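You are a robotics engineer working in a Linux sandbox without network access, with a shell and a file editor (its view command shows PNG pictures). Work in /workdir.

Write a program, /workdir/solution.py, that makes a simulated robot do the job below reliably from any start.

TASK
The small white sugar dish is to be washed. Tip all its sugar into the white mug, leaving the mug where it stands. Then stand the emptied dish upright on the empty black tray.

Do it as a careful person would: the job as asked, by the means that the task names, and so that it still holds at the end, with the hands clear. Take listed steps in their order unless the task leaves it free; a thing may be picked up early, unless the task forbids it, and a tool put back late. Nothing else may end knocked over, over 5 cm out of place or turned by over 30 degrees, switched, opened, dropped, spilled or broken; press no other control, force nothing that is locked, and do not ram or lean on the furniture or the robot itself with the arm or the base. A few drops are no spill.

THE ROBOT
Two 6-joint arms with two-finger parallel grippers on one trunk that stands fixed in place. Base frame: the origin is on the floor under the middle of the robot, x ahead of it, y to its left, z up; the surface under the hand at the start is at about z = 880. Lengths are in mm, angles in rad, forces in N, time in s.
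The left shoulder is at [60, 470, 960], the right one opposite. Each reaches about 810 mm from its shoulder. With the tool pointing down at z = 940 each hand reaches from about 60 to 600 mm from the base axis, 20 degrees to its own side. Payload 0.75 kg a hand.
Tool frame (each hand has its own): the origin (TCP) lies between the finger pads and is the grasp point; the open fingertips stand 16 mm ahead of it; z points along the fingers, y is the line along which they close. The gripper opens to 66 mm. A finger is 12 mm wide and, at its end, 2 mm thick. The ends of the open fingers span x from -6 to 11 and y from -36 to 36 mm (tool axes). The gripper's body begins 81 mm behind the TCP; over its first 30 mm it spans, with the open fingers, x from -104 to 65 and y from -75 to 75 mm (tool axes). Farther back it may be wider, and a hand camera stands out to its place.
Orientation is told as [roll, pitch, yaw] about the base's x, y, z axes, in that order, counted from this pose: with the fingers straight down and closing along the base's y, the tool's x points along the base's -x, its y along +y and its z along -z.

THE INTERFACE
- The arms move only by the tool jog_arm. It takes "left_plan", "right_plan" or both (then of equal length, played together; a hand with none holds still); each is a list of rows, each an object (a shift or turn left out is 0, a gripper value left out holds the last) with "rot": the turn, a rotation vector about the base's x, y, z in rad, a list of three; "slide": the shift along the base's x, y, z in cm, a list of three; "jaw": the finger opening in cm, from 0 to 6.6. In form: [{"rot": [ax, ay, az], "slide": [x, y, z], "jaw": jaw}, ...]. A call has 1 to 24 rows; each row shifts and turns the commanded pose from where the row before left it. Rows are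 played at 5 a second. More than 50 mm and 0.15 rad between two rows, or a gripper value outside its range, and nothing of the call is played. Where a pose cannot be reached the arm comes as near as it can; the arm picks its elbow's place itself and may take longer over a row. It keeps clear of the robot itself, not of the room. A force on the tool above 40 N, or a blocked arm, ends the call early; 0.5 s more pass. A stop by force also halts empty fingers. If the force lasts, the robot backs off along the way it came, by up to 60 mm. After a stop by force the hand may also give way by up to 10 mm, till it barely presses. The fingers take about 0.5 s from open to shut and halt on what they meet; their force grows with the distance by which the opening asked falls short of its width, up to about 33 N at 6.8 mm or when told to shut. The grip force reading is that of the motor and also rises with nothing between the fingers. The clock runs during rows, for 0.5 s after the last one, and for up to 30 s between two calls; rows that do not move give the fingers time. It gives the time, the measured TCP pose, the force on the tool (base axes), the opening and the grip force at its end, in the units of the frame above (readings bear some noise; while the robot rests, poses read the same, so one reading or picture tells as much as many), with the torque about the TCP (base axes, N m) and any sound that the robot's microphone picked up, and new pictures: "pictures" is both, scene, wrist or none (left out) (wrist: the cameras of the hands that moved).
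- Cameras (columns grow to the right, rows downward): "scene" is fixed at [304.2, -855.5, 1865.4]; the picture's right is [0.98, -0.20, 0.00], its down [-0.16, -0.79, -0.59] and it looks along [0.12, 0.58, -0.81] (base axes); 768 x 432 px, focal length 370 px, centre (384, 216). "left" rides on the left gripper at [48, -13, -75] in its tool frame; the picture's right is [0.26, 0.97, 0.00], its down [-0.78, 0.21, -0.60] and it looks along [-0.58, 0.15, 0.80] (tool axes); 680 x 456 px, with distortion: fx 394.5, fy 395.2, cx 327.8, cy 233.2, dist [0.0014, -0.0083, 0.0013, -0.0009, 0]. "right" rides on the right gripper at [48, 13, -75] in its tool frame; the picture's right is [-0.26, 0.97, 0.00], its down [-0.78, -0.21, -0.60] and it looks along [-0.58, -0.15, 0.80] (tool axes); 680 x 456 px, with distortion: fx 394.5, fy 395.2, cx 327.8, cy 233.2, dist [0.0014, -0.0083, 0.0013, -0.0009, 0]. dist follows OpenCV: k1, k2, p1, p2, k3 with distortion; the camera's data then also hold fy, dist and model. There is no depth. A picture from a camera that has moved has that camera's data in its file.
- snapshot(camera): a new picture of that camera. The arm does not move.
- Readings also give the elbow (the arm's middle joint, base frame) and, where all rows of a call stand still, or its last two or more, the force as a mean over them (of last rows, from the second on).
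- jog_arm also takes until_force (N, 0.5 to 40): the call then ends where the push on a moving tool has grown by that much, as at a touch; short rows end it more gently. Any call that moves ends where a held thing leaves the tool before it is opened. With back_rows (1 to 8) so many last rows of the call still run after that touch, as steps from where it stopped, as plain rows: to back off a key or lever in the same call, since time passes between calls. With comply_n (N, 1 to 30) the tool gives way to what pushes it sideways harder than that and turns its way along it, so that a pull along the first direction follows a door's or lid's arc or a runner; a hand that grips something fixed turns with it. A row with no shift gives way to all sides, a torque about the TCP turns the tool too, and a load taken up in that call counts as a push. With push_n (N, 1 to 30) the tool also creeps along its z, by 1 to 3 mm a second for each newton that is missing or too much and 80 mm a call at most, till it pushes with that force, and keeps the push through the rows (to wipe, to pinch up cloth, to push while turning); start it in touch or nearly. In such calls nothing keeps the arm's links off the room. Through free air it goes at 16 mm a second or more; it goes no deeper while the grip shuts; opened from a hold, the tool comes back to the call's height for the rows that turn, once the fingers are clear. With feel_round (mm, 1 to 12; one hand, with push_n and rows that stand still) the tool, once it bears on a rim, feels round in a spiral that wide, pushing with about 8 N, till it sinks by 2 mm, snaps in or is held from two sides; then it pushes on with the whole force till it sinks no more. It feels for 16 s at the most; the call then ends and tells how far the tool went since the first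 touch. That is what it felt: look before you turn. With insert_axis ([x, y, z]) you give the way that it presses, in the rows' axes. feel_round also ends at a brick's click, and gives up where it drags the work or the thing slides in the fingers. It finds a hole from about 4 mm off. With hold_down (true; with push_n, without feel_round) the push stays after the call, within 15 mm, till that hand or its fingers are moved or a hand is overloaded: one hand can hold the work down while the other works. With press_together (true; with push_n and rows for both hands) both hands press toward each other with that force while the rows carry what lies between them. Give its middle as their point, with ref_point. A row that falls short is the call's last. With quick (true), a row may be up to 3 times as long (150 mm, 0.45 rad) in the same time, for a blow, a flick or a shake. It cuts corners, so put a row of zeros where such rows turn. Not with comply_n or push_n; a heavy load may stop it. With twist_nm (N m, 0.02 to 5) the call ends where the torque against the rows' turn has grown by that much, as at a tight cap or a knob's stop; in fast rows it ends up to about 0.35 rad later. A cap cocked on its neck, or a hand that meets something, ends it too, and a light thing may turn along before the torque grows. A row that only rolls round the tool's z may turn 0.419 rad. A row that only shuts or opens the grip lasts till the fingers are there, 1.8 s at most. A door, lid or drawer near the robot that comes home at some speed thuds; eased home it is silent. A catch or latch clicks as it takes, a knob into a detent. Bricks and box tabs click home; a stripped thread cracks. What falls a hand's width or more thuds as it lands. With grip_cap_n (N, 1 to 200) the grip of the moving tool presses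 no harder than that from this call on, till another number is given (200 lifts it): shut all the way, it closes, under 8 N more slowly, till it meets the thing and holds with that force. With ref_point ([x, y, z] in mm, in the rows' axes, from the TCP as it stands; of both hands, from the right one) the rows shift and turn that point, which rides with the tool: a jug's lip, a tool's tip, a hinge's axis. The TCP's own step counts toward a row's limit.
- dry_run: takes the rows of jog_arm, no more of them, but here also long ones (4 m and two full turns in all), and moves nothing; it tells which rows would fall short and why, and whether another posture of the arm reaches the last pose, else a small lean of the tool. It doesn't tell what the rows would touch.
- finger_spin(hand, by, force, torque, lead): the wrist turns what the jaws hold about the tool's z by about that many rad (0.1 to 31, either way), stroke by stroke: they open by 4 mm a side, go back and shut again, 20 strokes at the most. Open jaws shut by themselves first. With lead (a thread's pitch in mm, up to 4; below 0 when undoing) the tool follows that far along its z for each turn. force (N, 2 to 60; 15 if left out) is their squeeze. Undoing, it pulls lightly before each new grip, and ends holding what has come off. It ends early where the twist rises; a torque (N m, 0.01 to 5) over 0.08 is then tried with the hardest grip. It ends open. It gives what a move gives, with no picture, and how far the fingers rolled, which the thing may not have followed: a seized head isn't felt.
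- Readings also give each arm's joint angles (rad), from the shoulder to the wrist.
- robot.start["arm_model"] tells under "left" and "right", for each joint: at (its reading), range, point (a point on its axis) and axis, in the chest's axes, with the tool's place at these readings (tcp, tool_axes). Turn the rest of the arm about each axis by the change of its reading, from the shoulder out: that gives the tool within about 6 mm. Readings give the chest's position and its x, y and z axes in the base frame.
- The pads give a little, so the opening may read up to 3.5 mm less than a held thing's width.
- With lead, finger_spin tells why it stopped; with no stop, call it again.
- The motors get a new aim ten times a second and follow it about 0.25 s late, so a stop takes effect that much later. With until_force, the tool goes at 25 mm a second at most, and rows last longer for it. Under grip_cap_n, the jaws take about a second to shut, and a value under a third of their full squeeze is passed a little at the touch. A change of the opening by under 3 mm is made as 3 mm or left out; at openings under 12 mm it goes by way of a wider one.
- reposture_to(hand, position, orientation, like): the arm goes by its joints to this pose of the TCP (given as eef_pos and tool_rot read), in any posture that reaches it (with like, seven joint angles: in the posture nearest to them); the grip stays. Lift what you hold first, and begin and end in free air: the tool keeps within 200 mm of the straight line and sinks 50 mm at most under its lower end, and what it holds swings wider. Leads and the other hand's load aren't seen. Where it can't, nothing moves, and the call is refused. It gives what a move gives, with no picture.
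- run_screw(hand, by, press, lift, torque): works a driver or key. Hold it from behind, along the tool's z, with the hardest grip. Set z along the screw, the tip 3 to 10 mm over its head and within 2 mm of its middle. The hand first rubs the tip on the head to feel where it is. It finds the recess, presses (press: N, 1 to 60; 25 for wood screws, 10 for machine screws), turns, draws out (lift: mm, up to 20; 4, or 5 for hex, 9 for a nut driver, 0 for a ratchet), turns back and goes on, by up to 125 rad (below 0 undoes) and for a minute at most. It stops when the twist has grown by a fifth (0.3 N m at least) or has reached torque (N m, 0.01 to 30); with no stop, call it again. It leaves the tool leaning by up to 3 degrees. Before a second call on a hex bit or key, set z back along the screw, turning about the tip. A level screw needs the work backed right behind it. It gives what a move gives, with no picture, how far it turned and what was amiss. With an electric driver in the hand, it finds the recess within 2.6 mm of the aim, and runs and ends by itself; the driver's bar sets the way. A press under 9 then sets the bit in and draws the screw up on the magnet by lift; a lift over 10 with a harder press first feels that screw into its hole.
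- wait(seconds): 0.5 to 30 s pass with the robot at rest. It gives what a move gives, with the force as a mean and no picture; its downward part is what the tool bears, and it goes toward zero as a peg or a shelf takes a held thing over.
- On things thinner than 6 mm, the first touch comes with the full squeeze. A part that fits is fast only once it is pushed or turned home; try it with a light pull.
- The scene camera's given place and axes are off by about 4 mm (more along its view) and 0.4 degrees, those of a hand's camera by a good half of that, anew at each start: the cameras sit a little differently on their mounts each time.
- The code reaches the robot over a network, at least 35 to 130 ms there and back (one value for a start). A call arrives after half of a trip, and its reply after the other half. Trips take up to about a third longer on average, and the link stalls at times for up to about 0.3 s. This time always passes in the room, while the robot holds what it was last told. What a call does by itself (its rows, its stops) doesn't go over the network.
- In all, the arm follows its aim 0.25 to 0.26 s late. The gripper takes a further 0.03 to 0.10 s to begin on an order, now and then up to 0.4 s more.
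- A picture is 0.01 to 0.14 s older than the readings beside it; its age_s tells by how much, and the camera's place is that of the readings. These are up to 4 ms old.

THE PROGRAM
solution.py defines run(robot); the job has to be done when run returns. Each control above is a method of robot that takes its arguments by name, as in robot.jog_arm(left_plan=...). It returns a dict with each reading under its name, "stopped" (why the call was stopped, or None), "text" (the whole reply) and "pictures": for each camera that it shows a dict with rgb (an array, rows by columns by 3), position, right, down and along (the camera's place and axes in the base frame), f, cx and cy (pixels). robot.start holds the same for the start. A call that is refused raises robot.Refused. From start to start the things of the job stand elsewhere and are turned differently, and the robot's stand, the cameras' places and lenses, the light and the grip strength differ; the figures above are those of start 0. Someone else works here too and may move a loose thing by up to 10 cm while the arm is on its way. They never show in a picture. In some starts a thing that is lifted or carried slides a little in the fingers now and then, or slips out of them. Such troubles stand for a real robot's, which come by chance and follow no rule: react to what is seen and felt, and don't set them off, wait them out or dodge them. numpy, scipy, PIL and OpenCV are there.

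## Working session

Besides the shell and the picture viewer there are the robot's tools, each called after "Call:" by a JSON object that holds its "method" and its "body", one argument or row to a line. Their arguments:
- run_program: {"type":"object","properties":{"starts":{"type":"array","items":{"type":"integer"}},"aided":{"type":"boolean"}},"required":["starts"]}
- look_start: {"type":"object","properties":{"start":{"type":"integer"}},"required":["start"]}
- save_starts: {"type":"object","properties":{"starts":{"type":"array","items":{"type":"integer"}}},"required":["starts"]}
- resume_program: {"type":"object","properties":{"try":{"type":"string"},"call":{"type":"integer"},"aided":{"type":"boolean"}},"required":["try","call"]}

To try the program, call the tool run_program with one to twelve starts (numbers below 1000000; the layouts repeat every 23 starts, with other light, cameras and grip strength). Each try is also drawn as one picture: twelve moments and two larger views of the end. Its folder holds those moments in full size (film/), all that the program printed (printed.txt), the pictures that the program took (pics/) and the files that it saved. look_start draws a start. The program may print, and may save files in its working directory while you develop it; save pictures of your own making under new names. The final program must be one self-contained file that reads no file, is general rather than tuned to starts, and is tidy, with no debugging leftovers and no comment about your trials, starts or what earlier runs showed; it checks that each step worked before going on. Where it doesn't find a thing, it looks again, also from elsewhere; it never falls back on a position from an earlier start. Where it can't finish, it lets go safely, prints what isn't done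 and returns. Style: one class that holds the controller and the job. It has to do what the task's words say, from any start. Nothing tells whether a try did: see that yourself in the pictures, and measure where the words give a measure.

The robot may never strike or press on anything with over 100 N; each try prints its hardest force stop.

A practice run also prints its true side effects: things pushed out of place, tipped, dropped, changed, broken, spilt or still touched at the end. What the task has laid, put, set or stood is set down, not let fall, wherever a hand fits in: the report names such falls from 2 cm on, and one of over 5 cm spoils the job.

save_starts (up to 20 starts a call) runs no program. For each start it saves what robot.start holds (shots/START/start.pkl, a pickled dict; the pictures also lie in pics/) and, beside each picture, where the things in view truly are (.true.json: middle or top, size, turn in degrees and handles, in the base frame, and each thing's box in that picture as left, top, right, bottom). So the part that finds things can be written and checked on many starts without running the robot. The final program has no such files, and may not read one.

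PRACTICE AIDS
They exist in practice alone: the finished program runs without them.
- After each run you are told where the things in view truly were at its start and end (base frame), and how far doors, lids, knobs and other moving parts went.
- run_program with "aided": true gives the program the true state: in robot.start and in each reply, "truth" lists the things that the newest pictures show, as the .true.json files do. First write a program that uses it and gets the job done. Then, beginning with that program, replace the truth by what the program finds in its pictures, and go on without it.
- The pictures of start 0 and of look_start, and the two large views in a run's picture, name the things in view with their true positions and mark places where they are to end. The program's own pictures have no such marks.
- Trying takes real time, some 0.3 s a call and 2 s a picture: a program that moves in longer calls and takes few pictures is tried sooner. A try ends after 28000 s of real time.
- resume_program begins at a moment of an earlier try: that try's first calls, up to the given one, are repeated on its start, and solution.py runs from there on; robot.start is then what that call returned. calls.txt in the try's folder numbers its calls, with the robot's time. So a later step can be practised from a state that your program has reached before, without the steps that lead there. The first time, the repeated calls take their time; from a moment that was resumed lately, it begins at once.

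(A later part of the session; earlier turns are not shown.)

```bash
cd /workdir; cut -c1-220 runs/010_start2/printed.txt | head -150
```

```text
[  0   0.0] survey
[  0   0.0]   scene mug OK  ring0.98 ([100 100] s1.00 u0.2) [585.2 -66.6 968.1] err [-2.7 -6.8  0.1] tilt 0.0/0
[  0   0.0]   scene dish OK  ring0.87 ([100 100] s1.00 u0.1) [398.7 -40.9 925.1] err [-1.3 -6.9 -0.4] tilt 0.0/0
[  0   0.0]   tray ['scene'] 0.80 [ 508.7 -304.4] [513.0, -309.0, 884.0]
[  0   0.0]   tray ['scene'] 0.51 [739.3 585.8] [513.0, -309.0, 884.0]
[  0   0.0] locate dish
[  1   0.0]   scene dish OK  ring0.87 ([100  98] s1.00 u0.1) [398.9 -40.4 925.2] err [-1.1 -6.4 -0.3] tilt 0.0/0
[  1   0.0] stand_by left
[  2   4.5]     left n12 at [ 260.2  265.6 1216.7] miss [-1.6 -1.5  0.4] 0.2 lead [ 1.6  1.5 -0.4] room 0.34 F [7.8, -6.0, 12.1] w 66.0
[  3   4.5]   scene mug OK  ring0.98 ([100 100] s1.00 u0.1) [585.6 -65.3 968.2] err [-2.3 -5.6  0.2] tilt 0.0/0
[  3   4.5]   scene dish OK  ring0.88 ([100  98] s1.00 u0.1) [399.2 -39.9 925.3] err [-0.8 -5.9 -0.2] tilt 0.0/0
[  4   4.5]   left mug OK  ring0.94 ([77 35] s1.00 u0.6) ([100  20] s1.00 u0.7) [571.6 -53.4 967.3] err [-16.3   6.3  -0.7] tilt 0.0/0
[  4   4.5]   left dish OK  ring0.62 ([100  37] s0.75 u1.2) [395.8 -34.7 923.8] err [-4.2 -0.7 -1.7] tilt 0.0/0
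[  4   4.5] inspect right mug
[  5  10.1]     right n18 at [ 480.8  -92.5 1068.3] miss [ -1.   -0.6 -11.6] 1.1 lead [ 1.   0.6 11.6] room 0.34 F [-16.7, -19.1, -8.9] w 66.0
[  6  10.1]   scene mug OK  ring0.98 ([100 100] s1.00 u1.6) [586.4 -61.  966.9] err [-1.5 -1.2 -1.1] tilt 0.0/0
[  6  10.1]   scene dish OK  ring0.79 ([98 90] s1.00 u0.2) [400.5 -36.  924.2] err [ 0.5 -2.  -1.3] tilt 0.0/0
[  7  10.1]   right mug OK  ring0.92 ([100 100] s1.00 u0.7) [587.1 -60.4 966.6] err [-0.8 -0.6 -1.4] tilt 0.0/0
[  8  14.2]     right n13 at [ 564.7 -177.2 1062.5] miss [ 0.8 -1.4 -0.6] 1.6 lead [ 0.2  1.9 12.2] room 0.18 F [-29.8, -8.8, -12.1] w 66.0
[  9  14.2]   scene mug OK  ring0.86 ([100 100] s0.59 u0.1) [587.2 -60.3 966.6] err [-0.7 -0.6 -1.4] tilt 0.0/0
[ 10  14.2]   right mug OK  ring0.87 ([ 98 100] s1.00 u2.1) [589.  -57.7 967.7] err [ 1.1  2.  -0.3] tilt 0.0/0
[ 10  14.2]   right dish OK  ring0.64 ([100 100] s0.50 u1.4) [402.8 -31.8 925.5] err [2.8 2.2 0. ] tilt 0.0/0
[ 10  14.2] inspect right dish
[ 11  19.3]     right n17 at [ 324.3  -45.3 1058.7] miss [-2.7  2.7  2.2] 2.1 lead [ 2.9 -0.8  9.8] room 0.28 F [-9.2, -21.4, -10.0] w 66.0
[ 12  19.3]   scene mug OK  ring0.98 ([100 100] s1.00 u0.2) [589.4 -57.1 968. ] err [1.5 2.7 0. ] tilt 0.0/0
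[ 12  19.3]   scene dish OK  ring0.89 ([100  98] s1.00 u0.1) [402.9 -31.8 925.6] err [2.9 2.2 0.1] tilt 0.0/0
[ 13  19.3]   right mug OK  ring1.00 ([100 100] s1.00 u1.6) [590.7 -58.9 967.1] err [ 2.8  0.9 -0.9] tilt 0.0/0
[ 13  19.3]   right dish OK  ring0.77 ([100  85] s1.00 u0.6) [403.6 -34.4 924.5] err [ 3.6 -0.4 -1. ] tilt 0.0/0
[ 14  24.4]     right n17 at [ 408.7 -132.  1044.4] miss [ 1.3 -1.5  1.9] 1.6 lead [1.7 0.7 8. ] room 0.57 F [-16.7, -11.8, -7.9] w 66.0
[ 15  24.4]   scene mug OK  ring0.98 ([100 100] s1.00 u0.1) [590.7 -59.6 967.4] err [ 2.8  0.2 -0.6] tilt 0.0/0
[ 15  24.4]   scene dish OK  ring0.90 ([100 100] s0.86 u0.1) [403.6 -34.4 924.6] err [ 3.6 -0.4 -0.9] tilt 0.0/0
[ 16  24.4]   right mug --  ring0.49 ([100 100] s0.30 u1.9) [590.6 -59.6 967.5] err [ 2.7  0.1 -0.5] tilt 0.0/0
[ 16  24.4]   right dish OK  ring0.81 ([100  89] s1.00 u1.4) [405.  -33.2 924.5] err [ 5.   0.8 -1. ] tilt 0.0/0
[ 16  24.4] pick right
[ 17  28.1]     right n12 at [ 344.6  -30.6 1013.4] miss [-1.3  1.  -1.2] 1.0 lead [ 3.  -0.4  9. ] room 0.54 F [-8.6, -17.2, -5.6] w 66.0
[ 18  29.7]     right n3 at [348.5 -34.7 971.3] miss [ 2.6 -3.   2.6] 0.6 lead [0.4 2.6 6.5] room 0.41 F [1.8, 4.2, 6.6] w 66.0
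[ 19  30.6]     right n1 at [343.3 -31.  966.9] miss [-2.6  0.7 -1.8] 0.3 lead [2.9 2.  8.3] room 0.41 F [-5.8, -12.2, -0.6] w 66.0
[ 20  31.6]     right n1 at [347.3 -31.2 969.5] miss [1.3 0.4 0.8] 0.5 lead [1.6 1.6 7.5] room 0.41 F [-7.3, -14.2, -3.8] w 66.0
[ 21  31.6]   scene mug OK  ring0.99 ([100 100] s1.00 u0.1) [591.9 -58.8 967.7] err [ 4.   0.9 -0.3] tilt 0.0/0
[ 21  31.6]   scene dish OK  ring0.87 ([100  99] s0.99 u0.2) [405.1 -33.4 924.5] err [ 5.1  0.6 -1. ] tilt 0.0/0
[ 22  31.6]   right dish OK  ring0.66 ([92 89] s0.88 u2.0) [405.7 -32.9 925.4] err [ 5.7  1.1 -0.1] tilt 0.0/0
[ 23  33.6]     right n3 at [359.1 -21.9 941.7] miss [-0.2 -2.  -2.1] 0.4 lead [1.9 3.6 9.6] room 0.36 F [-8.8, -13.9, 0.1] w 28.0
[ 24  34.8]     right n1 at [359.1 -18.4 942.9] miss [-0.3  1.5 -1. ] 0.4 lead [ 2.2  2.2 10.6] room 0.36 F [-7.1, -11.3, -0.4] w 28.0
[ 25  34.8]   scene mug OK  ring0.99 ([100 100] s1.00 u0.1) [592.9 -58.8 968.7] err [5.  1.  0.7] tilt 0.0/0
[ 25  34.8]   scene dish OK  ring0.93 ([100 100] s0.87 u0.1) [405.8 -33.  925.5] err [5.8 1.  0. ] tilt 0.0/0
[ 26  34.8]   right dish OK  ring0.65 ([75 67] s0.73 u0.8) [405.6 -33.3 925.7] err [5.6 0.7 0.2] tilt 0.0/0
[ 27  37.2]     right n5 at [372.8  -9.5 914.4] miss [-0.4 -1.9 -1.3] 0.3 lead [ 2.5  4.  11.9] room 0.31 F [-8.9, -13.4, 1.2] w 28.0
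[ 28  38.2]     right n1 at [374.4  -8.9 916.2] miss [ 1.2 -1.2  0.4] 0.4 lead [ 1.3  5.2 11.4] room 0.31 F [-8.7, -15.9, 0.5] w 28.0
[ 29  40.1]     right n0 at [374.1  -7.3 916.8] miss [0. 0. 0.] 0.0 lead [ 1.3  5.2 11.4] room 0.00 F [-8.5, -14.1, -1.0] w 4.2
[ 30  40.1]   right seat OK  ([ 93  73 100] s0.86 u1.5) [ 2.7  0.9  1.4  0.4 -0.2  0.4] err [ 7.   0.2 -1.2] tilt 0.5/1 w 4.2 grain 0.193
[ 31  42.3]     right n4 at [372.9  -6.4 927.8] miss [-1.   0.8 -9.1] 1.5 lead [ 2.3  4.5 20.5] room 0.32 F [0.9, -1.9, -11.6] w 4.2
[ 32  42.3]   right seat OK  ([ 82  75 100] s0.86 u0.7) [ 2.8  0.9  1.2  0.3 -0.4  0.5] err [ 6.4  0.5 -1.4] tilt 0.8/0 w 4.2 grain 0.198
[ 32  42.3] pour
[ 32  42.3] locate mug
[ 33  42.3]   scene mug OK  ring0.98 ([100 100] s1.00 u0.1) [592.9 -59.3 969.2] err [4.9 0.5 1.2] tilt 0.0/0
[ 33  42.3]   plan swing -38 lip -90 draw 7 ease 0.52 room 0.11
[ 34  44.8]     right n6 at [ 374.2   -0.8 1030.2] miss [ 1.3  5.7 -1.9] 0.8 lead [ 1.1 -1.2 22.4] room 0.43 F [-0.1, 0.2, -11.2] w 4.2
[ 35  47.6]     right n9 at [ 506.8  -72.  1041. ] miss [ 0.1 -0.2  9.3] 0.9 lead [ 1.  -1.1 13.2] room 0.14 F [-20.5, -26.1, -12.8] w 4.2
[ 36  47.6]   right seat OK  ([96 92 77] s0.84 u1.1) [ 2.9  1.   0.8  0.3 -0.7  0.5] err [5.8 0.5 0.6] tilt 1.0/1 w 4.2 grain 0.197
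[ 37  47.6]   scene mug OK  ring1.00 ([100 100] s1.00 u0.1) [592.8 -59.3 969.2] err [4.9 0.5 1.2] tilt 0.0/0
[ 38  47.6]   left mug --  ring0.93 ([60 54] s1.00 u0.7) ([63 66] s1.00 u0.1) [592.8 -59.3 969.2] err [4.9 0.5 1.2] tilt 0.0/0
[ 39  50.4]     right n6 at [ 542.3  -26.8 1046.4] miss [  2.3   0.  -14.7] 1.6 lead [-1.2 -1.  25. ] room 0.14 F [-8.3, -7.9, -10.5] w 4.2
[ 40  50.4]   right seat OK  ([82 92 89] s0.84 u0.6) [ 2.9  1.   0.7  0.3 -0.8  0.5] err [ 5.4  0.9 -0.3] tilt 29.0/29 w 4.2 grain 0.223
[ 41  50.4]   scene mug OK  ring0.90 ([96 98] s0.84 u0.1) [592.9 -59.4 969.3] err [4.9 0.4 1.3] tilt 0.0/0
[ 42  50.4]   left mug OK  ring0.68 ([ 18 100] s0.56 u0.5) [593.  -59.6 969.4] err [5.1 0.2 1.4] tilt 0.0/0
[ 43  52.1] STOP t: 52.1 | left_eef_pos: [257.7, 266.7, 1216.8] | left_tool_rot: [0.077, -0.731, -0.988] | left_ft_force: [-2.4, 0.4, -5.5] | left_moment: [-0.19, -0.25, 0.05] | left_width: 66.0 | left_grip_force: 0.2 | 
[ 44  54.3]     right n7 at [ 502.5  -73.5 1045.1] miss [-1.4  2.3  5.4] 1.2 lead [ 1.4 -2.3 -5.4] room 0.14 F [-6.2, -7.8, -1.6] w 4.2
Setback: stopped in row 3 (right hand): the force on the tool passed its limit at 40 N (the readings are from after the stop); the commanded pose is now the measured one.
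[ 44  54.3] pour
[ 44  54.3] locate mug
[ 45  54.3]   scene mug OK  ring1.00 ([100 100] s1.00 u0.1) [593.  -59.6 969.4] err [5.1 0.2 1.4] tilt 0.0/0
[ 45  54.3]   plan swing -38 lip -90 draw 9 ease 0.52 room 0.12
[ 46  55.9]     right n1 at [ 505.8  -73.6 1030.6] miss [-0.4 -0.7 -1. ] 0.4 lead [ 1.8 -1.6 -4.5] room 0.14 F [3.8, 6.6, 7.3] w 4.2
[ 47  55.9]   right seat OK  ([96 87 79] s0.84 u0.4) [ 3.   1.   0.7  0.3 -0.9  0.6] err [ 5.6 -0.3  0.8] tilt 0.5/0 w 4.2 grain 0.249
[ 48  55.9]   scene mug OK  ring1.00 ([100 100] s1.00 u0.1) [593.  -59.6 969.4] err [5.1 0.2 1.4] tilt 0.0/0
[ 49  55.9]   left mug --  ring0.93 ([61 60] s1.00 u0.7) ([62 61] s1.00 u0.1) [593.  -59.6 969.4] err [5.1 0.2 1.4] tilt 0.0/0
[ 50  58.7]     right n6 at [ 542.2  -26.7 1051. ] miss [  2.5   0.8 -10.1] 1.3 lead [-0.7 -2.4  5.5] room 0.14 F [14.0, 15.1, 3.1] w 4.2
[ 51  58.7]   right seat OK  ([91 92 85] s0.83 u0.4) [ 3.   1.   0.6  0.3 -1.   0.6] err [ 5.4 -0.   0.3] tilt 29.2/29 w 4.2 grain 0.257
[ 52  58.7]   scene mug OK  ring0.86 ([94 99] s0.91 u0.1) [593.  -59.6 969.4] err [5.1 0.1 1.4] tilt 0.0/0
[ 53  58.7]   left mug OK  ring0.71 ([ 17 100] s0.60 u0.5) [593.2 -59.9 969.5] err [ 5.3 -0.2  1.5] tilt 0.0/0
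[ 54  60.4] STOP t: 60.4 | left_eef_pos: [257.8, 266.6, 1217.4] | left_tool_rot: [0.077, -0.731, -0.988] | left_ft_force: [-2.3, 0.8, -5.3] | left_moment: [-0.19, -0.29, 0.07] | left_width: 66.0 | left_grip_force: 0.0 | 
[ 55  62.5]     right n7 at [ 502.4  -74.7 1040. ] miss [-1.2  1.9  0.2] 0.9 lead [ 1.2 -1.9 -0.2] room 0.14 F [0.3, -1.6, 2.2] w 4.0
Setback: stopped in row 3 (right hand): the force on the tool passed its limit at 40 N (the readings are from after the stop); the commanded pose is now the measured one.
[ 55  62.5] pour
[ 55  62.5] locate mug
[ 56  62.5]   scene mug OK  ring1.00 ([100 100] s1.00 u0.1) [593.1 -59.9 969.5] err [ 5.2 -0.2  1.5] tilt 0.0/0
[ 56  62.5]   plan swing -38 lip -90 draw 9 ease 0.52 room 0.13
[ 57  64.1]     right n1 at [ 505.7  -74.6 1034.5] miss [-0.2 -0.8  2.9] 0.3 lead [ 1.4 -1.1 -3.1] room 0.14 F [-0.3, 2.9, 5.0] w 4.2
[ 58  64.1]   right seat OK  ([95 87 76] s0.84 u0.2) [ 3.   1.   0.6  0.2 -1.   0.6] err [ 5.5 -0.2  0.6] tilt 0.3/0 w 4.2 grain 0.242
[ 59  64.1]   scene mug OK  ring1.00 ([100 100] s1.00 u0.1) [593.1 -59.9 969.6] err [ 5.2 -0.1  1.6] tilt 0.0/0
[ 60  64.1]   left mug --  ring0.92 ([56 62] s1.00 u0.6) ([62 62] s1.00 u0.1) [593.1 -59.9 969.6] err [ 5.2 -0.1  1.6] tilt 0.0/0
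[ 61  66.9]     right n6 at [ 541.9  -27.8 1049.6] miss [  2.3   0.3 -11.7] 1.0 lead [-0.8 -1.4  8.5] room 0.14 F [19.1, 22.2, 6.4] w 4.2
[ 62  66.9]   right seat OK  ([86 87 82] s0.83 u0.3) [ 3.   0.9  0.6  0.2 -1.1  0.6] err [ 5.1 -0.  -0.2] tilt 29.4/30 w 4.2 grain 0.275
[ 63  66.9]   scene mug OK  ring0.89 ([95 98] s0.88 u0.1) [593.1 -60.  969.6] err [ 5.2 -0.2  1.6] tilt 0.0/0
[ 64  66.9]   left mug OK  ring0.72 ([ 21 100] s0.59 u0.4) [593.3 -60.2 969.7] err [ 5.4 -0.4  1.7] tilt 0.0/0
[ 65  69.4]     right n5 at [ 580.5   -4.1 1081.6] miss [-1.  -0.7 10.5] 1.3 lead [ 0.1 -0.7 -2. ] room 0.14 F [0.6, 1.2, 4.4] w 4.2
[ 66  69.4]   right seat OK  ([100  85 100] s0.84 u0.2) [ 2.9  0.9  0.6  0.2 -1.1  0.6] err [5.6 0.  0.3] tilt 52.8/53 w 4.2 grain 0.470
[ 67  69.4]   scene mug OK  ring0.84 ([ 92 100] s1.00 u0.3) [593.3 -60.2 969.7] err [ 5.4 -0.5  1.7] tilt 0.0/0
[ 68  69.4]   left mug OK  ring0.82 ([40 76] s0.70 u0.5) ([42 88] s0.71 u0.1) [593.2 -59.6 969.8] err [5.3 0.2 1.8] tilt 0.0/0
[ 69  72.2]     right n6 at [ 598.8   -4.9 1053.2] miss [  3.4   0.6 -19.1] 1.8 lead [-3.1 -1.2 17.1] room 0.14 F [25.6, 19.6, 0.2] w 4.2
[ 70  72.2]   right seat OK  ([ 98  90 100] s0.84 u0.3) [ 2.9  1.   0.7  0.2 -1.1  0.6] err [ 5.5  0.9 -0.7] tilt 63.1/63 w 4.2 grain 0.612
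[ 71  72.2]   scene mug OK  ring0.87 ([94 95] s0.73 u0.2) [593.1 -59.7 969.8] err [5.2 0.1 1.8] tilt 0.0/0
[ 72  72.2]   left mug OK  ring0.53 ([46 82] s0.38 u0.5) [593.3 -59.9 969.9] err [ 5.4 -0.1  1.9] tilt 0.0/0
[ 73  74.7]     right n5 at [ 594.9  -16.7 1074. ] miss [-0.5  1.   2.6] 0.2 lead [-2.7 -2.1 14.5] room 0.15 F [25.3, 16.6, -1.2] w 4.2
[ 74  74.7]   right seat OK  ([100  92 100] s0.84 u0.4) [ 2.8  1.   0.8  0.2 -1.1  0.6] err [ 6.   0.5 -0.3] tilt 73.0/73 w 4.2 grain 0.859
[ 75  74.7]   scene mug OK  ring0.79 ([94 97] s0.90 u0.3) [593.3 -60.1 969.9] err [ 5.4 -0.3  1.9] tilt 0.0/0
[ 76  74.7]   left mug OK  ring0.71 ([35 72] s0.55 u0.5) ([28 97] s0.55 u0.1) [593.8 -59.8 970. ] err [ 5.9 -0.1  2. ] tilt 0.0/0
[ 77  77.7]     right n7 at [ 597.3  -28.3 1072.4] miss [ 1.5 -0.7  1.9] 0.4 lead [-4.3 -1.4 12.5] room 0.13 F [21.2, 15.3, -4.4] w 4.2
[ 78  77.7]   right seat OK  ([100  90 100] s0.84 u0.4) [ 2.8  1.   0.8  0.2 -1.1  0.6] err [ 5.3  0.6 -0.2] tilt 80.4/80 w 4.2 grain 0.883
[ 79  80.0]     right n7 at [ 595.   -36.5 1068. ] miss [-0.7  1.3 -0.8] 0.5 lead [-3.6 -2.7 13.3] room 0.13 F [20.7, 15.6, -4.6] w 4.2
[ 80  80.0]   right seat OK  ([100  90 100] s0.85 u0.3) [ 2.8  1.   0.9  0.2 -1.1  0.6] err [ 5.9  0.3 -0.4] tilt 87.1/87 w 4.2 grain 1.000
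[ 81  82.4]     right n7 at [ 595.3  -48.5 1069.6] miss [-0.3 -0.3  1.9] 0.3 lead [-3.3 -2.3 11.5] room 0.20 F [14.3, 10.9, -1.0] w 4.2
[ 82  82.4]   right seat OK  ([100  92 100] s0.85 u0.4) [ 2.7  1.   1.   0.3 -1.1  0.6] err [ 5.5  1.  -0. ] tilt 93.7/93 w 4.2 grain 1.000
[ 83  85.0]     right n8 at [ 593.2  -62.1 1077.1] miss [-2.4 -2.  10.7] 0.9 lead [-1.1 -0.3  0.8] room 0.30 F [4.9, 4.7, 4.7] w 4.0
[ 84  85.0]   right seat OK  ([100  92 100] s0.85 u0.3) [ 2.7  1.   1.   0.3 -1.1  0.6] err [5.9 0.5 0.7] tilt 102.7/102 w 4.0 grain 0.974
[ 85  87.8]     right n9 at [ 596.6  -73.2 1071.5] miss [1.1 0.  2.6] 0.1 lead [-2.2 -0.4 -1.8] room 0.44 F [4.9, 3.8, 5.2] w 4.0
[ 86  87.8]   right seat OK  ([100  90 100] s0.86 u0.4) [ 2.7  0.9  1.1  0.3 -1.1  0.5] err [5.8 1.4 0.8] tilt 110.9/111 w 4.0 grain 0.060
[ 87  90.8]     right n10 at [ 595.2  -87.2 1074.3] miss [-0.2 -0.2 -0.3] 0.2 lead [-1.9 -0.2 -1.5] room 0.47 F [4.7, 3.4, 5.3] w 4.0
[ 88  92.4]     right n0 at [ 595.3  -87.4 1073.5] miss [0. 0. 0.] 0.0 lead [-1.9 -0.2 -1.5] room 0.00 F [3.9, 2.0, 5.6] w 4.0
[ 89  92.4]   right seat OK  ([ 98  88 100] s0.86 u0.6) [ 2.6  0.9  1.2  0.4 -1.1  0.5] err [5.5 1.5 1.4] tilt 121.1/121 w 4.0 grain 0.037
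[ 91  99.0]     right n25 at [ 499.7  -75.4 1040.2] miss [-3.5  1.4 -0.3] 3.1 lead [ 1.5 -1.6 -1.2] room 0.14 F [4.7, 3.9, 2.1] w 4.2
[ 91  99.0] put_on_tray
[ 92  99.0]   tray ['scene'] 0.80 [ 509.8 -299.5] [513.0, -309.0, 884.0]
[ 92  99.0] hover_dish right
[ 93 101.4]     right n8 at [ 498.4 -261.7 1033.7] miss [ 1.6 -0.9  1.5] 1.1 lead [-0.  -0.7 -2.6] room 0.42 F [17.0, 10.0, 3.2] w 4.2
[ 94 103.3]     right n5 at [ 493.8 -262.6  961.8] miss [-3.  -1.8  8.6] 0.6 lead [  2.8   1.1 -11.2] room 0.34 F [2.9, 0.8, 6.0] w 4.0
[ 95 103.3]   right seat OK  ([96 88 91] s0.83 u2.5) [ 3.   0.9  1.2  0.3 -1.6  0.6] err [ 5.6 -1.4  2.5] tilt 1.0/1 w 4.0 grain 0.000
[ 96 103.3]   tray ['scene'] 0.62 [ 397.3 -275.6] [513.0, -309.0, 884.0]
[ 98 103.3]   tray ['scene', 'right', 'left'] 0.99 [ 519.5 -301.5] [513.0, -309.0, 884.0]
[ 98 103.3] set_down right
[ 99 106.0]     right n5 at [ 497.1 -260.2  931.4] miss [-0.1  0.5 -2.1] 0.1 lead [ 3.   0.6 -9.1] room 0.29 F [2.7, 1.8, 6.4] w 4.0
[100 106.9]     right n1 at [ 497.8 -262.4  930.8] miss [ 0.6 -1.8 -2.7] 0.1 lead [ 2.4  2.4 -6.4] room 0.29 F [9.4, 6.7, -6.0] w 4.0
[101 107.9]     right n1 at [ 496.3 -261.4  930.8] miss [-0.9 -0.8 -2.7] 0.6 lead [ 3.3  3.2 -3.8] room 0.29 F [-2.8, -2.8, -11.2] w 4.0
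[102 108.8]     right n1 at [ 497.9 -259.1  934.2] miss [0.7 1.6 0.7] 0.3 lead [ 2.6  1.6 -4.5] room 0.29 F [6.9, 3.0, -6.1] w 4.0
[103 108.8]   right seat OK  ([ 91  77 100] s0.83 u0.7) [ 3.1  0.9  1.2  0.2 -1.6  0.7] err [ 5.3 -0.9  1.9] tilt 0.3/0 w 4.0 grain 0.000
[104 111.2]     right n5 at [ 498.8 -261.3  925.3] miss [ 1.5 -0.7  4.9] 0.6 lead [ 2.6  1.6 -4.5] room 0.26 F [1.5, 3.1, 5.4] w 4.0
[105 113.3]     right n0 at [ 498.3 -261.8  924.8] miss [0. 0. 0.] 0.0 lead [ 2.6  1.6 -4.5] room 0.00 F [-1.1, -1.8, 0.6] w 28.0
[106 115.2]     right n7 at [ 465.1 -265.5  982.2] miss [1.6 1.6 3.6] 0.7 lead [ 0.9 -0.  -8. ] room 0.28 F [14.3, 7.9, -2.9] w 28.0
[107 116.2]     right n2 at [ 462.5 -266.1 1013.7] miss [-2.6 -0.6 -3.1] 0.5 lead [ 3.5  0.6 -5. ] room 0.46 F [1.1, 0.1, -10.4] w 28.0
[108 118.4]     right n6 at [ 468.9 -317.1 1079.6] miss [4.3 0.4 5.1] 1.3 lead [ -0.8   0.1 -10. ] room 0.56 F [-18.4, -6.6, -11.2] w 66.0
[109 118.4]   right dish OK  ring0.67 ([100  42] s1.00 u0.3) [ 510.2 -299.6  930.9] err [ 6.2 -0.6  2.4] tilt 0.0/0
[109 118.4]   grain 0.050
[109 118.4] stand_by right
[110 121.2]     right n8 at [ 315.5 -373.7 1192.3] miss [0.2 0.2 6.1] 1.0 lead [ -1.1  -0.1 -16.1] room 0.57 F [10.8, 5.9, 10.0] w 66.0
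[110 121.2] locate dish
[111 121.2]   scene dish OK  ring0.60 ([100  99] s1.00 u1.2) [ 510.4 -298.5  930.4] err [6.4 0.5 1.9] tilt 0.0/0
[112 121.2]   tray ['scene'] 0.81 [ 509.8 -299.5] [513.0, -309.0, 884.0]
Done: the sugar is in the mug and the dish stands on the black tray.
[112 121.2] dq [-11.3   0.2  -8.4  29.1 -15.8 -31.8   4.1  -0.5  -2.5 -21.9  -5.5   1.9] table 881.5
```

View /workdir/runs/010_start2/film.png

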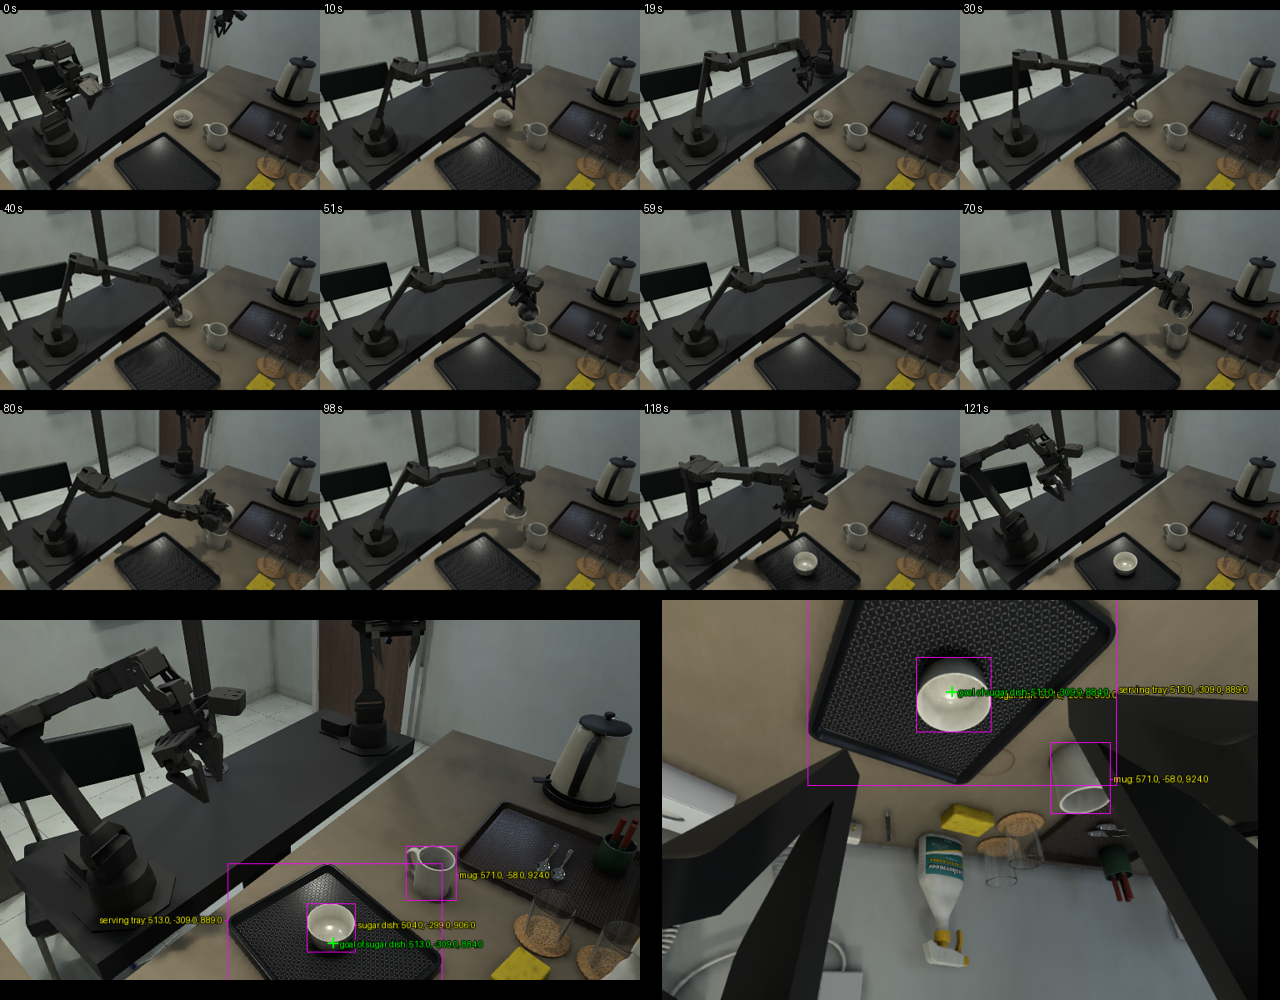

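```bash
cd /workdir && head -c 1500 runs/010_start2/calls.txt; echo; grep STOP runs/010_start2/printed.txt | cut -c200-1200; for s in 0 3 4 9 10; do echo == $s; grep -n "Setback\|plan swing" runs/010_start$s/printed.txt; awk '/plan swing/{p=1} /put_on_tray/{p=0} p' runs/010_start$s/printed.txt | grep "right n" | cut -c1-150; done
```

```text
1 1.0 s snapshot
2 4.5 s jog_arm
3 4.6 s snapshot
4 5.0 s snapshot
5 10.1 s jog_arm
6 10.1 s snapshot
7 10.5 s snapshot
8 14.2 s jog_arm
9 14.3 s snapshot
10 14.6 s snapshot
11 19.3 s jog_arm
12 19.4 s snapshot
13 19.7 s snapshot
14 24.4 s jog_arm
15 24.5 s snapshot
16 24.8 s snapshot
17 28.1 s jog_arm
18 29.7 s jog_arm
19 30.6 s jog_arm
20 31.6 s jog_arm
21 31.6 s snapshot
22 32.0 s snapshot
23 33.6 s jog_arm
24 34.8 s jog_arm
25 34.8 s snapshot
26 35.2 s snapshot
27 37.2 s jog_arm
28 38.2 s jog_arm
29 40.1 s jog_arm
30 40.2 s snapshot
31 42.3 s jog_arm
32 42.4 s snapshot
33 42.6 s snapshot
34 44.8 s jog_arm
35 47.6 s jog_arm
36 47.7 s snapshot
37 47.9 s snapshot
38 48.1 s snapshot
39 50.4 s jog_arm
40 50.5 s snapshot
41 50.7 s snapshot
42 50.9 s snapshot
43 52.1 s jog_arm
44 54.3 s jog_arm
45 54.3 s snapshot
46 55.9 s jog_arm
47 55.9 s snapshot
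48 56.2 s snapshot
49 56.4 s snapshot
50 58.7 s jog_arm
51 58.7 s snapshot
52 59.0 s snapshot
53 59.2 s snapshot
54 60.4 s jog_arm
55 62.5 s jog_arm
56 62.6 s snapshot
57 64.1 s jog_arm
58 64.1 s snapshot
59 64.4 s snapshot
60 64.7 s snapshot
61 66.9 s jog_arm
62 67.0 s snapshot
63 67.2 s snapshot
64 67.4 s snapshot
65 69.4 s jog_arm
66 69.4 s snapshot
67 69.7 s snapshot
68 69.8 s snapshot
69 72.2 s jog_arm
70 72.3 s snapshot
71 72.6 s snapshot
72 72.8 s snapshot
73 74.7 s jog_arm
74 74.8 s snapshot
75 75.0 s snapshot
76 75.2 s snapshot
77 77.7 s jog_arm
78 77.7 s snapshot
79 80.0 s jog_arm
80 80.1 s snapshot
81 82.4 s jog_arm
82 82.
ft_grip_force: 0.2 | left_joint angles: [0.735, -0.607, 0.0, 1.749, 0.098, 1.271, -0.218] | left_elbow: [-30.9, 551.9, 1240.0] | right_eef_pos: [544.2, -21.4, 1045.5] | right_tool_rot: [0.516, -0.485, -0.274] | right_ft_force: [-18.1, -18.9, -10.8] | right_moment: [0.26, -0.18, 0.05] | right_width: 4.2 | right_grip_force: 28.9 | right_joint angles: [0.78, 0.695, 0.0, 0.721, -0.126, 1.044, 0.946] | right_elbow: [229.1, -303.0, 1152.9] | right joints allow a turn about the tool's z of: [2.094, -4.014] | chest position: [-0.1, -0.0, 960.0] | chest axes: [[1.0, 0.0, 0.0], [0.0, 1.0, 0.0], [0.0, 0.0, 1.0]] | stops so far: 1, the hardest at 40 N | stopped in row 3 (right hand): the force on the tool passed its limit at 40 N (the readings are from after the stop); the commanded pose is now the measured one
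ft_grip_force: 0.0 | left_joint angles: [0.733, -0.607, 0.0, 1.747, 0.098, 1.272, -0.218] | left_elbow: [-30.9, 551.9, 1240.0] | right_eef_pos: [543.0, -22.5, 1047.3] | right_tool_rot: [0.503, -0.478, -0.272] | right_ft_force: [-19.2, -20.4, -12.0] | right_moment: [0.26, -0.18, 0.1] | right_width: 4.2 | right_grip_force: 29.0 | right_joint angles: [0.782, 0.702, 0.0, 0.695, -0.127, 1.079, 0.948] | right_elbow: [230.0, -302.0, 1151.0] | right joints allow a turn about the tool's z of: [2.094, -4.014] | chest position: [-0.1, -0.0, 960.0] | chest axes: [[1.0, 0.0, 0.0], [0.0, 1.0, 0.0], [0.0, 0.0, 1.0]] | stops so far: 2, the hardest at 40 N | stopped in row 3 (right hand): the force on the tool passed its limit at 40 N (the readings are from after the stop); the commanded pose is now the measured one
== 0
106:[ 75  96.4]   plan swing -75 lip -50 draw 0 ease 1.00 room 0.13
[ 76  99.0]     right n6 at [ 369.2   98.3 1024.8] miss [ 1.4  5.7 -3.7] 0.5 lead [ 2.3 -1.2 24.3] room 0.13 F [-2.2, -2.3, -7.6] w 4.4
[ 77 103.6]     right n18 at [ 505.1 -177.3 1043.1] miss [ 0.7 -1.8 14.5] 0.9 lead [ 1.6  0.5 10. ] room 0.13 F [-18.3, -18.2, -10.7] w 4.4
[ 81 106.6]     right n6 at [ 539.9 -140.1 1039.8] miss [  0.3   0.6 -12.1] 1.1 lead [ 1.2 -0.1 22. ] room 0.13 F [25.4, 20.6, 8.5] w 4.4
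[ 85 109.5]     right n5 at [ 559.3 -142.7 1058.2] miss [ 2.5 -1.5 -0.6] 0.3 lead [-1.3  1.4 22.7] room 0.13 F [24.2, 14.2, 5.3] w 4.4
[ 89 112.4]     right n6 at [ 556.4 -153.4 1061.3] miss [ 0.7 -0.6  2.3] 0.3 lead [-2.   2.  20.4] room 0.50 F [21.1, 10.1, 3.0] w 4.4
[ 93 115.3]     right n5 at [ 554.2 -162.5 1057.1] miss [-0.6  0.2 -0.5] 0.4 lead [-1.4  1.8 20.9] room 0.47 F [20.0, 8.0, 0.9] w 4.1
[ 97 118.5]     right n7 at [ 553.1 -171.1 1058.2] miss [-0.9 -0.2  1.4] 0.1 lead [-0.5  2.1 19.5] room 0.44 F [16.5, 5.3, -1.4] w 4.1
[ 99 121.1]     right n7 at [ 553.4 -179.2 1056.8] miss [0.3 0.4 1.5] 0.3 lead [-0.7  1.7 18. ] room 0.43 F [16.6, 6.8, -1.6] w 4.1
[101 123.6]     right n7 at [ 551.7 -188.5 1057.1] miss [-0.7 -0.   2.4] 0.4 lead [ 0.   1.7 15.6] room 0.45 F [8.5, 3.6, 0.8] w 4.1
[103 126.3]     right n8 at [ 550.8 -199.8 1058.2] miss [-0.6 -1.2  4.1] 0.5 lead [ 0.6  2.9 11.5] room 0.50 F [1.7, 1.6, 4.4] w 4.1
[105 129.3]     right n9 at [ 551.2 -209.9 1058.5] miss [0.8 0.2 0.9] 0.4 lead [-0.2  2.6 10.6] room 0.60 F [2.6, 0.9, 4.1] w 4.1
[107 132.4]     right n10 at [ 549.4 -221.8 1065.6] miss [0.1 0.5 0.9] 0.1 lead [-0.2  2.2  9.7] room 0.73 F [1.3, 1.9, 5.9] w 4.1
[108 134.0]     right n0 at [ 549.4 -222.  1065. ] miss [0. 0. 0.] 0.0 lead [-0.2  2.2  9.7] room 0.00 F [0.3, 1.3, 4.3] w 4.1
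[111 140.8]     right n25 at [ 500.  -174.1 1038. ] miss [-2.6  2.5  2.5] 1.9 lead [ 2.4 -0.3  7.4] room 0.13 F [-5.5, -7.3, -2.4] w 4.1
== 3
49:[ 32  38.9]   plan swing -75 lip -50 draw 0 ease 1.00 room 0.13
[ 33  41.4]     right n6 at [ 279.2   53.5 1026.6] miss [ 1.2  4.1 -0.1] 0.2 lead [ 0.4  3.6 20.3] room 0.39 F [1.3, -0.9, -10.9] w 5.3
[ 34  45.9]     right n18 at [ 464.8 -122.4 1036.2] miss [-1.   0.6  9.1] 0.9 lead [ 1.4  2.9 11.2] room 0.13 F [-18.0, -23.3, -12.1] w 5.3
[ 38  48.6]     right n6 at [ 495.6  -82.3 1041. ] miss [ 1.   1.1 -9.1] 0.8 lead [ 0.3  1.9 20.4] room 0.13 F [14.1, 15.3, 3.3] w 5.3
[ 42  50.9]     right n5 at [ 527.1  -68.6 1055.3] miss [ 2.2  0.1 -1.5] 0.5 lead [-1.9  1.7 21.9] room 0.13 F [26.9, 19.9, 8.5] w 5.0
[ 46  53.7]     right n6 at [ 526.   -80.3 1057.9] miss [0.9 0.1 0.2] 0.1 lead [-2.8  1.6 21.7] room 0.35 F [23.8, 14.7, 5.9] w 5.0
[ 50  56.1]     right n5 at [ 524.8  -91.2 1058.4] miss [-0.6 -0.7  1.9] 0.5 lead [-2.3  2.4 19.8] room 0.50 F [21.5, 12.3, 2.3] w 5.0
[ 54  58.9]     right n7 at [ 526.   -98.7 1057.4] miss [0.4 0.3 1.8] 0.1 lead [-2.6  2.  17.9] room 0.46 F [19.8, 9.6, 0.4] w 5.0
[ 56  61.2]     right n7 at [ 525.6 -108.1 1054. ] miss [-0.3 -0.2 -0.3] 0.4 lead [-2.3  2.2 18.2] room 0.46 F [20.3, 10.2, -1.3] w 5.0
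[ 58  63.6]     right n7 at [ 525.9 -117.7 1054.2] miss [-0.3 -0.8  0.6] 0.2 lead [-2.   3.  17.7] room 0.46 F [11.5, 6.4, -0.3] w 5.0
[ 60  66.2]     right n8 at [ 524.6 -127.2 1060.8] miss [-2.   0.3  7.8] 0.5 lead [0.  2.7 9.8] room 0.51 F [3.8, 3.0, 4.5] w 5.0
[ 62  69.0]     right n9 at [ 527.1 -139.3 1055.7] miss [ 0.1 -0.2 -0.6] 0.6 lead [-0.1  3.  10.5] room 0.60 F [4.2, 1.5, 3.4] w 5.0
[ 64  71.9]     right n10 at [ 527.3 -150.6 1064.8] miss [-0.1  1.   1.5] 0.3 lead [0.1 1.9 8.9] room 0.72 F [1.9, 2.1, 5.3] w 5.0
[ 65  73.5]     right n0 at [ 527.2 -150.7 1064.3] miss [0. 0. 0.] 0.0 lead [0.1 1.9 8.9] room 0.00 F [0.6, 1.2, 4.6] w 5.0
[ 68  80.1]     right n25 at [ 457.  -125.1 1035.2] miss [-2.8  1.8  0.6] 1.9 lead [3.  0.1 8.4] room 0.13 F [-12.7, -16.6, -7.6] w 4.6
== 4
50:[ 30  39.6]   plan swing -68 lip -50 draw 0 ease 0.98 room 0.13
[ 31  42.2]     right n6 at [ 256.8   34.6 1024.6] miss [ 2.1  5.8 -0.4] 0.2 lead [-1.1 -0.5 22.5] room 0.31 F [-1.0, 0.9, -10.5] w 3.6
[ 32  46.6]     right n17 at [ 478.8 -113.5 1034.6] miss [-1.3 -1.6  8.5] 1.0 lead [ 0.3  1.  13.9] room 0.13 F [-20.1, -24.4, -13.3] w 3.3
[ 36  49.3]     right n6 at [ 499.1  -93.9 1040.1] miss [  1.8   1.8 -10.2] 0.9 lead [-1.6 -0.8 24.2] room 0.13 F [24.2, 23.0, 7.3] w 3.3
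[ 40  51.7]     right n5 at [ 500.9 -111.4 1060.1] miss [ 1.8 -0.4  2.4] 0.5 lead [-3.3 -0.4 21.8] room 0.41 F [21.5, 15.1, 4.7] w 3.3
[ 44  54.5]     right n6 at [ 499.8 -122.2 1059.4] miss [-0.6  0.5  1.2] 0.3 lead [-2.7 -0.8 20.5] room 0.51 F [22.0, 11.7, 2.5] w 3.3
[ 48  57.0]     right n5 at [ 501.6 -133.2 1057.7] miss [ 0.  -0.5  0.8] 0.1 lead [-2.7 -0.4 19.7] room 0.47 F [20.6, 9.9, 0.8] w 3.3
[ 52  59.9]     right n7 at [ 501.6 -142.3 1057.2] miss [-1.  -1.1  1.2] 0.4 lead [-1.8  0.7 18.5] room 0.46 F [18.1, 9.4, -2.0] w 3.3
[ 54  62.4]     right n7 at [ 502.9 -150.3 1056.7] miss [-0.7 -0.4  2. ] 0.5 lead [-1.   1.1 16.5] room 0.48 F [3.6, 3.4, 1.7] w 3.3
[ 56  64.8]     right n7 at [ 503.7 -159.4 1059.6] miss [-1.  -0.4  5.6] 0.6 lead [ 0.1  1.5 10.8] room 0.52 F [2.5, 0.9, 5.1] w 3.3
[ 58  67.5]     right n8 at [ 506.5 -169.6 1054. ] miss [ 0.4 -0.2  0.6] 0.1 lead [-0.3  1.7 10.2] room 0.60 F [1.2, 1.8, 5.3] w 3.3
[ 60  70.3]     right n9 at [ 507.9 -179.5 1057. ] miss [0.4 1.6 0.3] 0.1 lead [-0.7  0.1  9.9] room 0.70 F [2.0, 1.2, 5.7] w 3.3
[ 62  73.4]     right n10 at [ 510.2 -194.3 1063.3] miss [ 1.1 -0.9 -0.4] 0.6 lead [-1.8  1.1 10.3] room 0.83 F [0.1, 1.9, 5.3] w 3.3
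[ 63  74.9]     right n0 at [ 510.2 -194.4 1062.9] miss [0. 0. 0.] 0.0 lead [-1.8  1.1 10.3] room 0.00 F [-0.8, 1.3, 5.2] w 3.3
[ 66  81.6]     right n25 at [ 476.1 -108.4 1031.3] miss [-3.4  2.9 -2. ] 1.4 lead [ 1.7 -1.9 12.3] room 0.13 F [-17.9, -24.6, -11.6] w 3.3
== 9
106:[ 71  86.8]   plan swing -75 lip -50 draw 0 ease 1.00 room 0.14
[ 72  89.3]     right n6 at [ 393.3   84.8 1029.6] miss [2.7 3.6 2.4] 0.4 lead [ 3.  -0.4 19.5] room 0.14 F [-13.0, -26.4, -12.2] w 4.8
[ 73  93.6]     right n17 at [ 457.4 -118.3 1036.4] miss [ 2.6 -1.3  9.2] 0.6 lead [ 0.5  0.9 10.4] room 0.14 F [-19.6, -25.0, -11.1] w 4.5
[ 77  96.3]     right n6 at [ 484.7  -84.3 1042.6] miss [ 2.7  1.7 -7.9] 1.0 lead [-2.3 -0.8 18.2] room 0.14 F [23.2, 25.6, 9.5] w 4.5
[ 81  98.8]     right n5 at [ 482.4 -102.9 1057.9] miss [-0.4 -1.7  0.9] 0.3 lead [-1.8  1.  17.3] room 0.32 F [17.4, 13.2, 3.1] w 4.5
[ 85 101.4]     right n6 at [ 482.3 -113.5 1059.4] miss [-0.9 -0.6  2.2] 0.4 lead [-0.8  1.6 15.1] room 0.57 F [18.1, 11.5, 3.7] w 4.5
[ 89 103.7]     right n5 at [ 483.  -123.1 1055.9] miss [-0.6 -0.3  0.2] 0.4 lead [-0.2  1.9 14.9] room 0.48 F [17.8, 9.9, 2.5] w 4.5
[ 93 106.5]     right n7 at [ 485.9 -130.5 1055.6] miss [1.9 0.6 0.8] 0.4 lead [-2.1  1.3 14.1] room 0.45 F [17.4, 9.3, 0.0] w 4.5
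[ 95 108.9]     right n7 at [ 482.2 -140.2 1052.7] miss [-2.1 -0.4 -0.6] 0.3 lead [-0.   1.7 14.7] room 0.45 F [14.9, 7.5, -2.1] w 4.5
[ 97 111.3]     right n7 at [ 484.4 -149.2 1058.5] miss [-0.2 -0.5  5.9] 0.5 lead [0.3 2.2 8.8] room 0.48 F [1.6, 2.1, 4.5] w 4.5
[ 99 113.9]     right n8 at [ 485.3 -158.8 1052.6] miss [0.2 0.1 0.5] 0.4 lead [0.1 2.1 8.3] room 0.54 F [2.4, 1.0, 5.0] w 4.5
[101 116.8]     right n9 at [ 484.6 -170.4 1054. ] miss [-0.9  0.1 -1.4] 0.2 lead [0.9 2.  9.7] room 0.64 F [-2.5, 1.1, 3.2] w 4.5
[103 119.8]     right n10 at [ 486.8 -182.8 1063.4] miss [ 0.9 -0.1  0.9] 0.2 lead [0.1 2.1 8.8] room 0.78 F [2.0, 2.5, 4.6] w 4.5
[104 121.3]     right n0 at [ 486.7 -183.  1063. ] miss [0. 0. 0.] 0.0 lead [0.1 2.1 8.8] room 0.00 F [2.1, 1.7, 4.6] w 4.5
[107 128.4]     right n25 at [ 449.  -118.6 1034. ] miss [-2.6  2.5 -0.1] 1.0 lead [ 2.6 -0.3  9. ] room 0.14 F [-6.0, -8.5, -2.9] w 4.5
== 10
53:[ 31  40.5]   plan swing -53 lip -50 draw 0 ease 0.96 room 0.42
[ 32  43.1]     right n6 at [ 354.1   50.7 1021.8] miss [ 0.4  3.8 -5.1] 0.2 lead [ 1.6  0.4 25. ] room 0.34 F [-3.5, -9.4, -8.8] w 5.4
[ 33  45.5]     right n7 at [ 362.8  -27.4 1031.7] miss [0.9 1.9 4.7] 0.6 lead [ 0.7 -1.5 20.3] room 0.36 F [10.2, 25.5, 2.0] w 5.4
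[ 37  48.1]     right n6 at [ 365.1  -33.2 1052.6] miss [ 0.5 -0.2  2.1] 0.8 lead [ 0.2 -1.3 18.2] room 0.43 F [13.2, 22.0, 5.1] w 5.4
[ 41  50.5]     right n5 at [ 374.5  -45.9 1057.7] miss [ 1.3 -0.7  0.4] 0.2 lead [-1.2 -0.5 17.7] room 0.61 F [15.1, 17.0, 2.8] w 5.4
[ 45  53.2]     right n6 at [ 380.6  -55.5 1058.2] miss [ 0.9 -0.9  0.6] 0.3 lead [-2.   0.4 17.2] room 0.76 F [15.9, 13.5, 1.6] w 5.4
[ 49  55.7]     right n5 at [ 382.   -64.9 1058.2] miss [-3.3 -2.2  1.9] 0.5 lead [ 1.3  2.6 15.3] room 0.76 F [-6.0, -2.7, -1.5] w 5.4
[ 53  58.6]     right n7 at [ 390.9  -68.3 1060.8] miss [0.7 1.4 5.4] 0.8 lead [0.5 1.2 9.8] room 0.78 F [-1.4, 0.7, 3.7] w 5.4
[ 55  61.0]     right n7 at [ 394.2  -77.  1054. ] miss [-0.9 -0.2 -0. ] 0.2 lead [1.4 1.4 9.8] room 0.81 F [-1.8, 0.3, 3.4] w 5.4
[ 57  63.4]     right n7 at [ 400.6  -83.5 1054.1] miss [0.5 0.5 0.7] 0.2 lead [0.9 0.8 9.1] room 0.86 F [0.6, 2.3, 3.7] w 5.4
[ 59  66.0]     right n8 at [ 404.9  -92.6 1053.1] miss [-1.1 -0.1  0.1] 0.2 lead [2. 1. 9.] room 0.83 F [-0.2, 1.5, 4.5] w 5.1
[ 61  68.8]     right n9 at [ 411.7 -102.6 1057.3] miss [-0.7 -0.5  0.7] 0.2 lead [2.6 1.4 8.3] room 0.79 F [-1.0, 1.0, 3.3] w 5.1
[ 63  71.8]     right n10 at [ 419.6 -111.8 1063.3] miss [ 0.2  0.6 -0.6] 0.4 lead [2.5 0.8 8.9] room 0.70 F [-1.0, 0.6, 4.3] w 5.1
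[ 64  73.3]     right n0 at [ 419.6 -111.9 1062.9] miss [0. 0. 0.] 0.0 lead [2.5 0.8 8.9] room 0.00 F [-0.4, 0.7, 3.9] w 5.1
[ 67  80.0]     right n25 at [ 360.3  -28.7 1033.2] miss [-1.1  1.  -1.4] 1.0 lead [ 3.7 -0.3 10.3] room 0.40 F [-5.8, -15.7, -4.9] w 5.1
```

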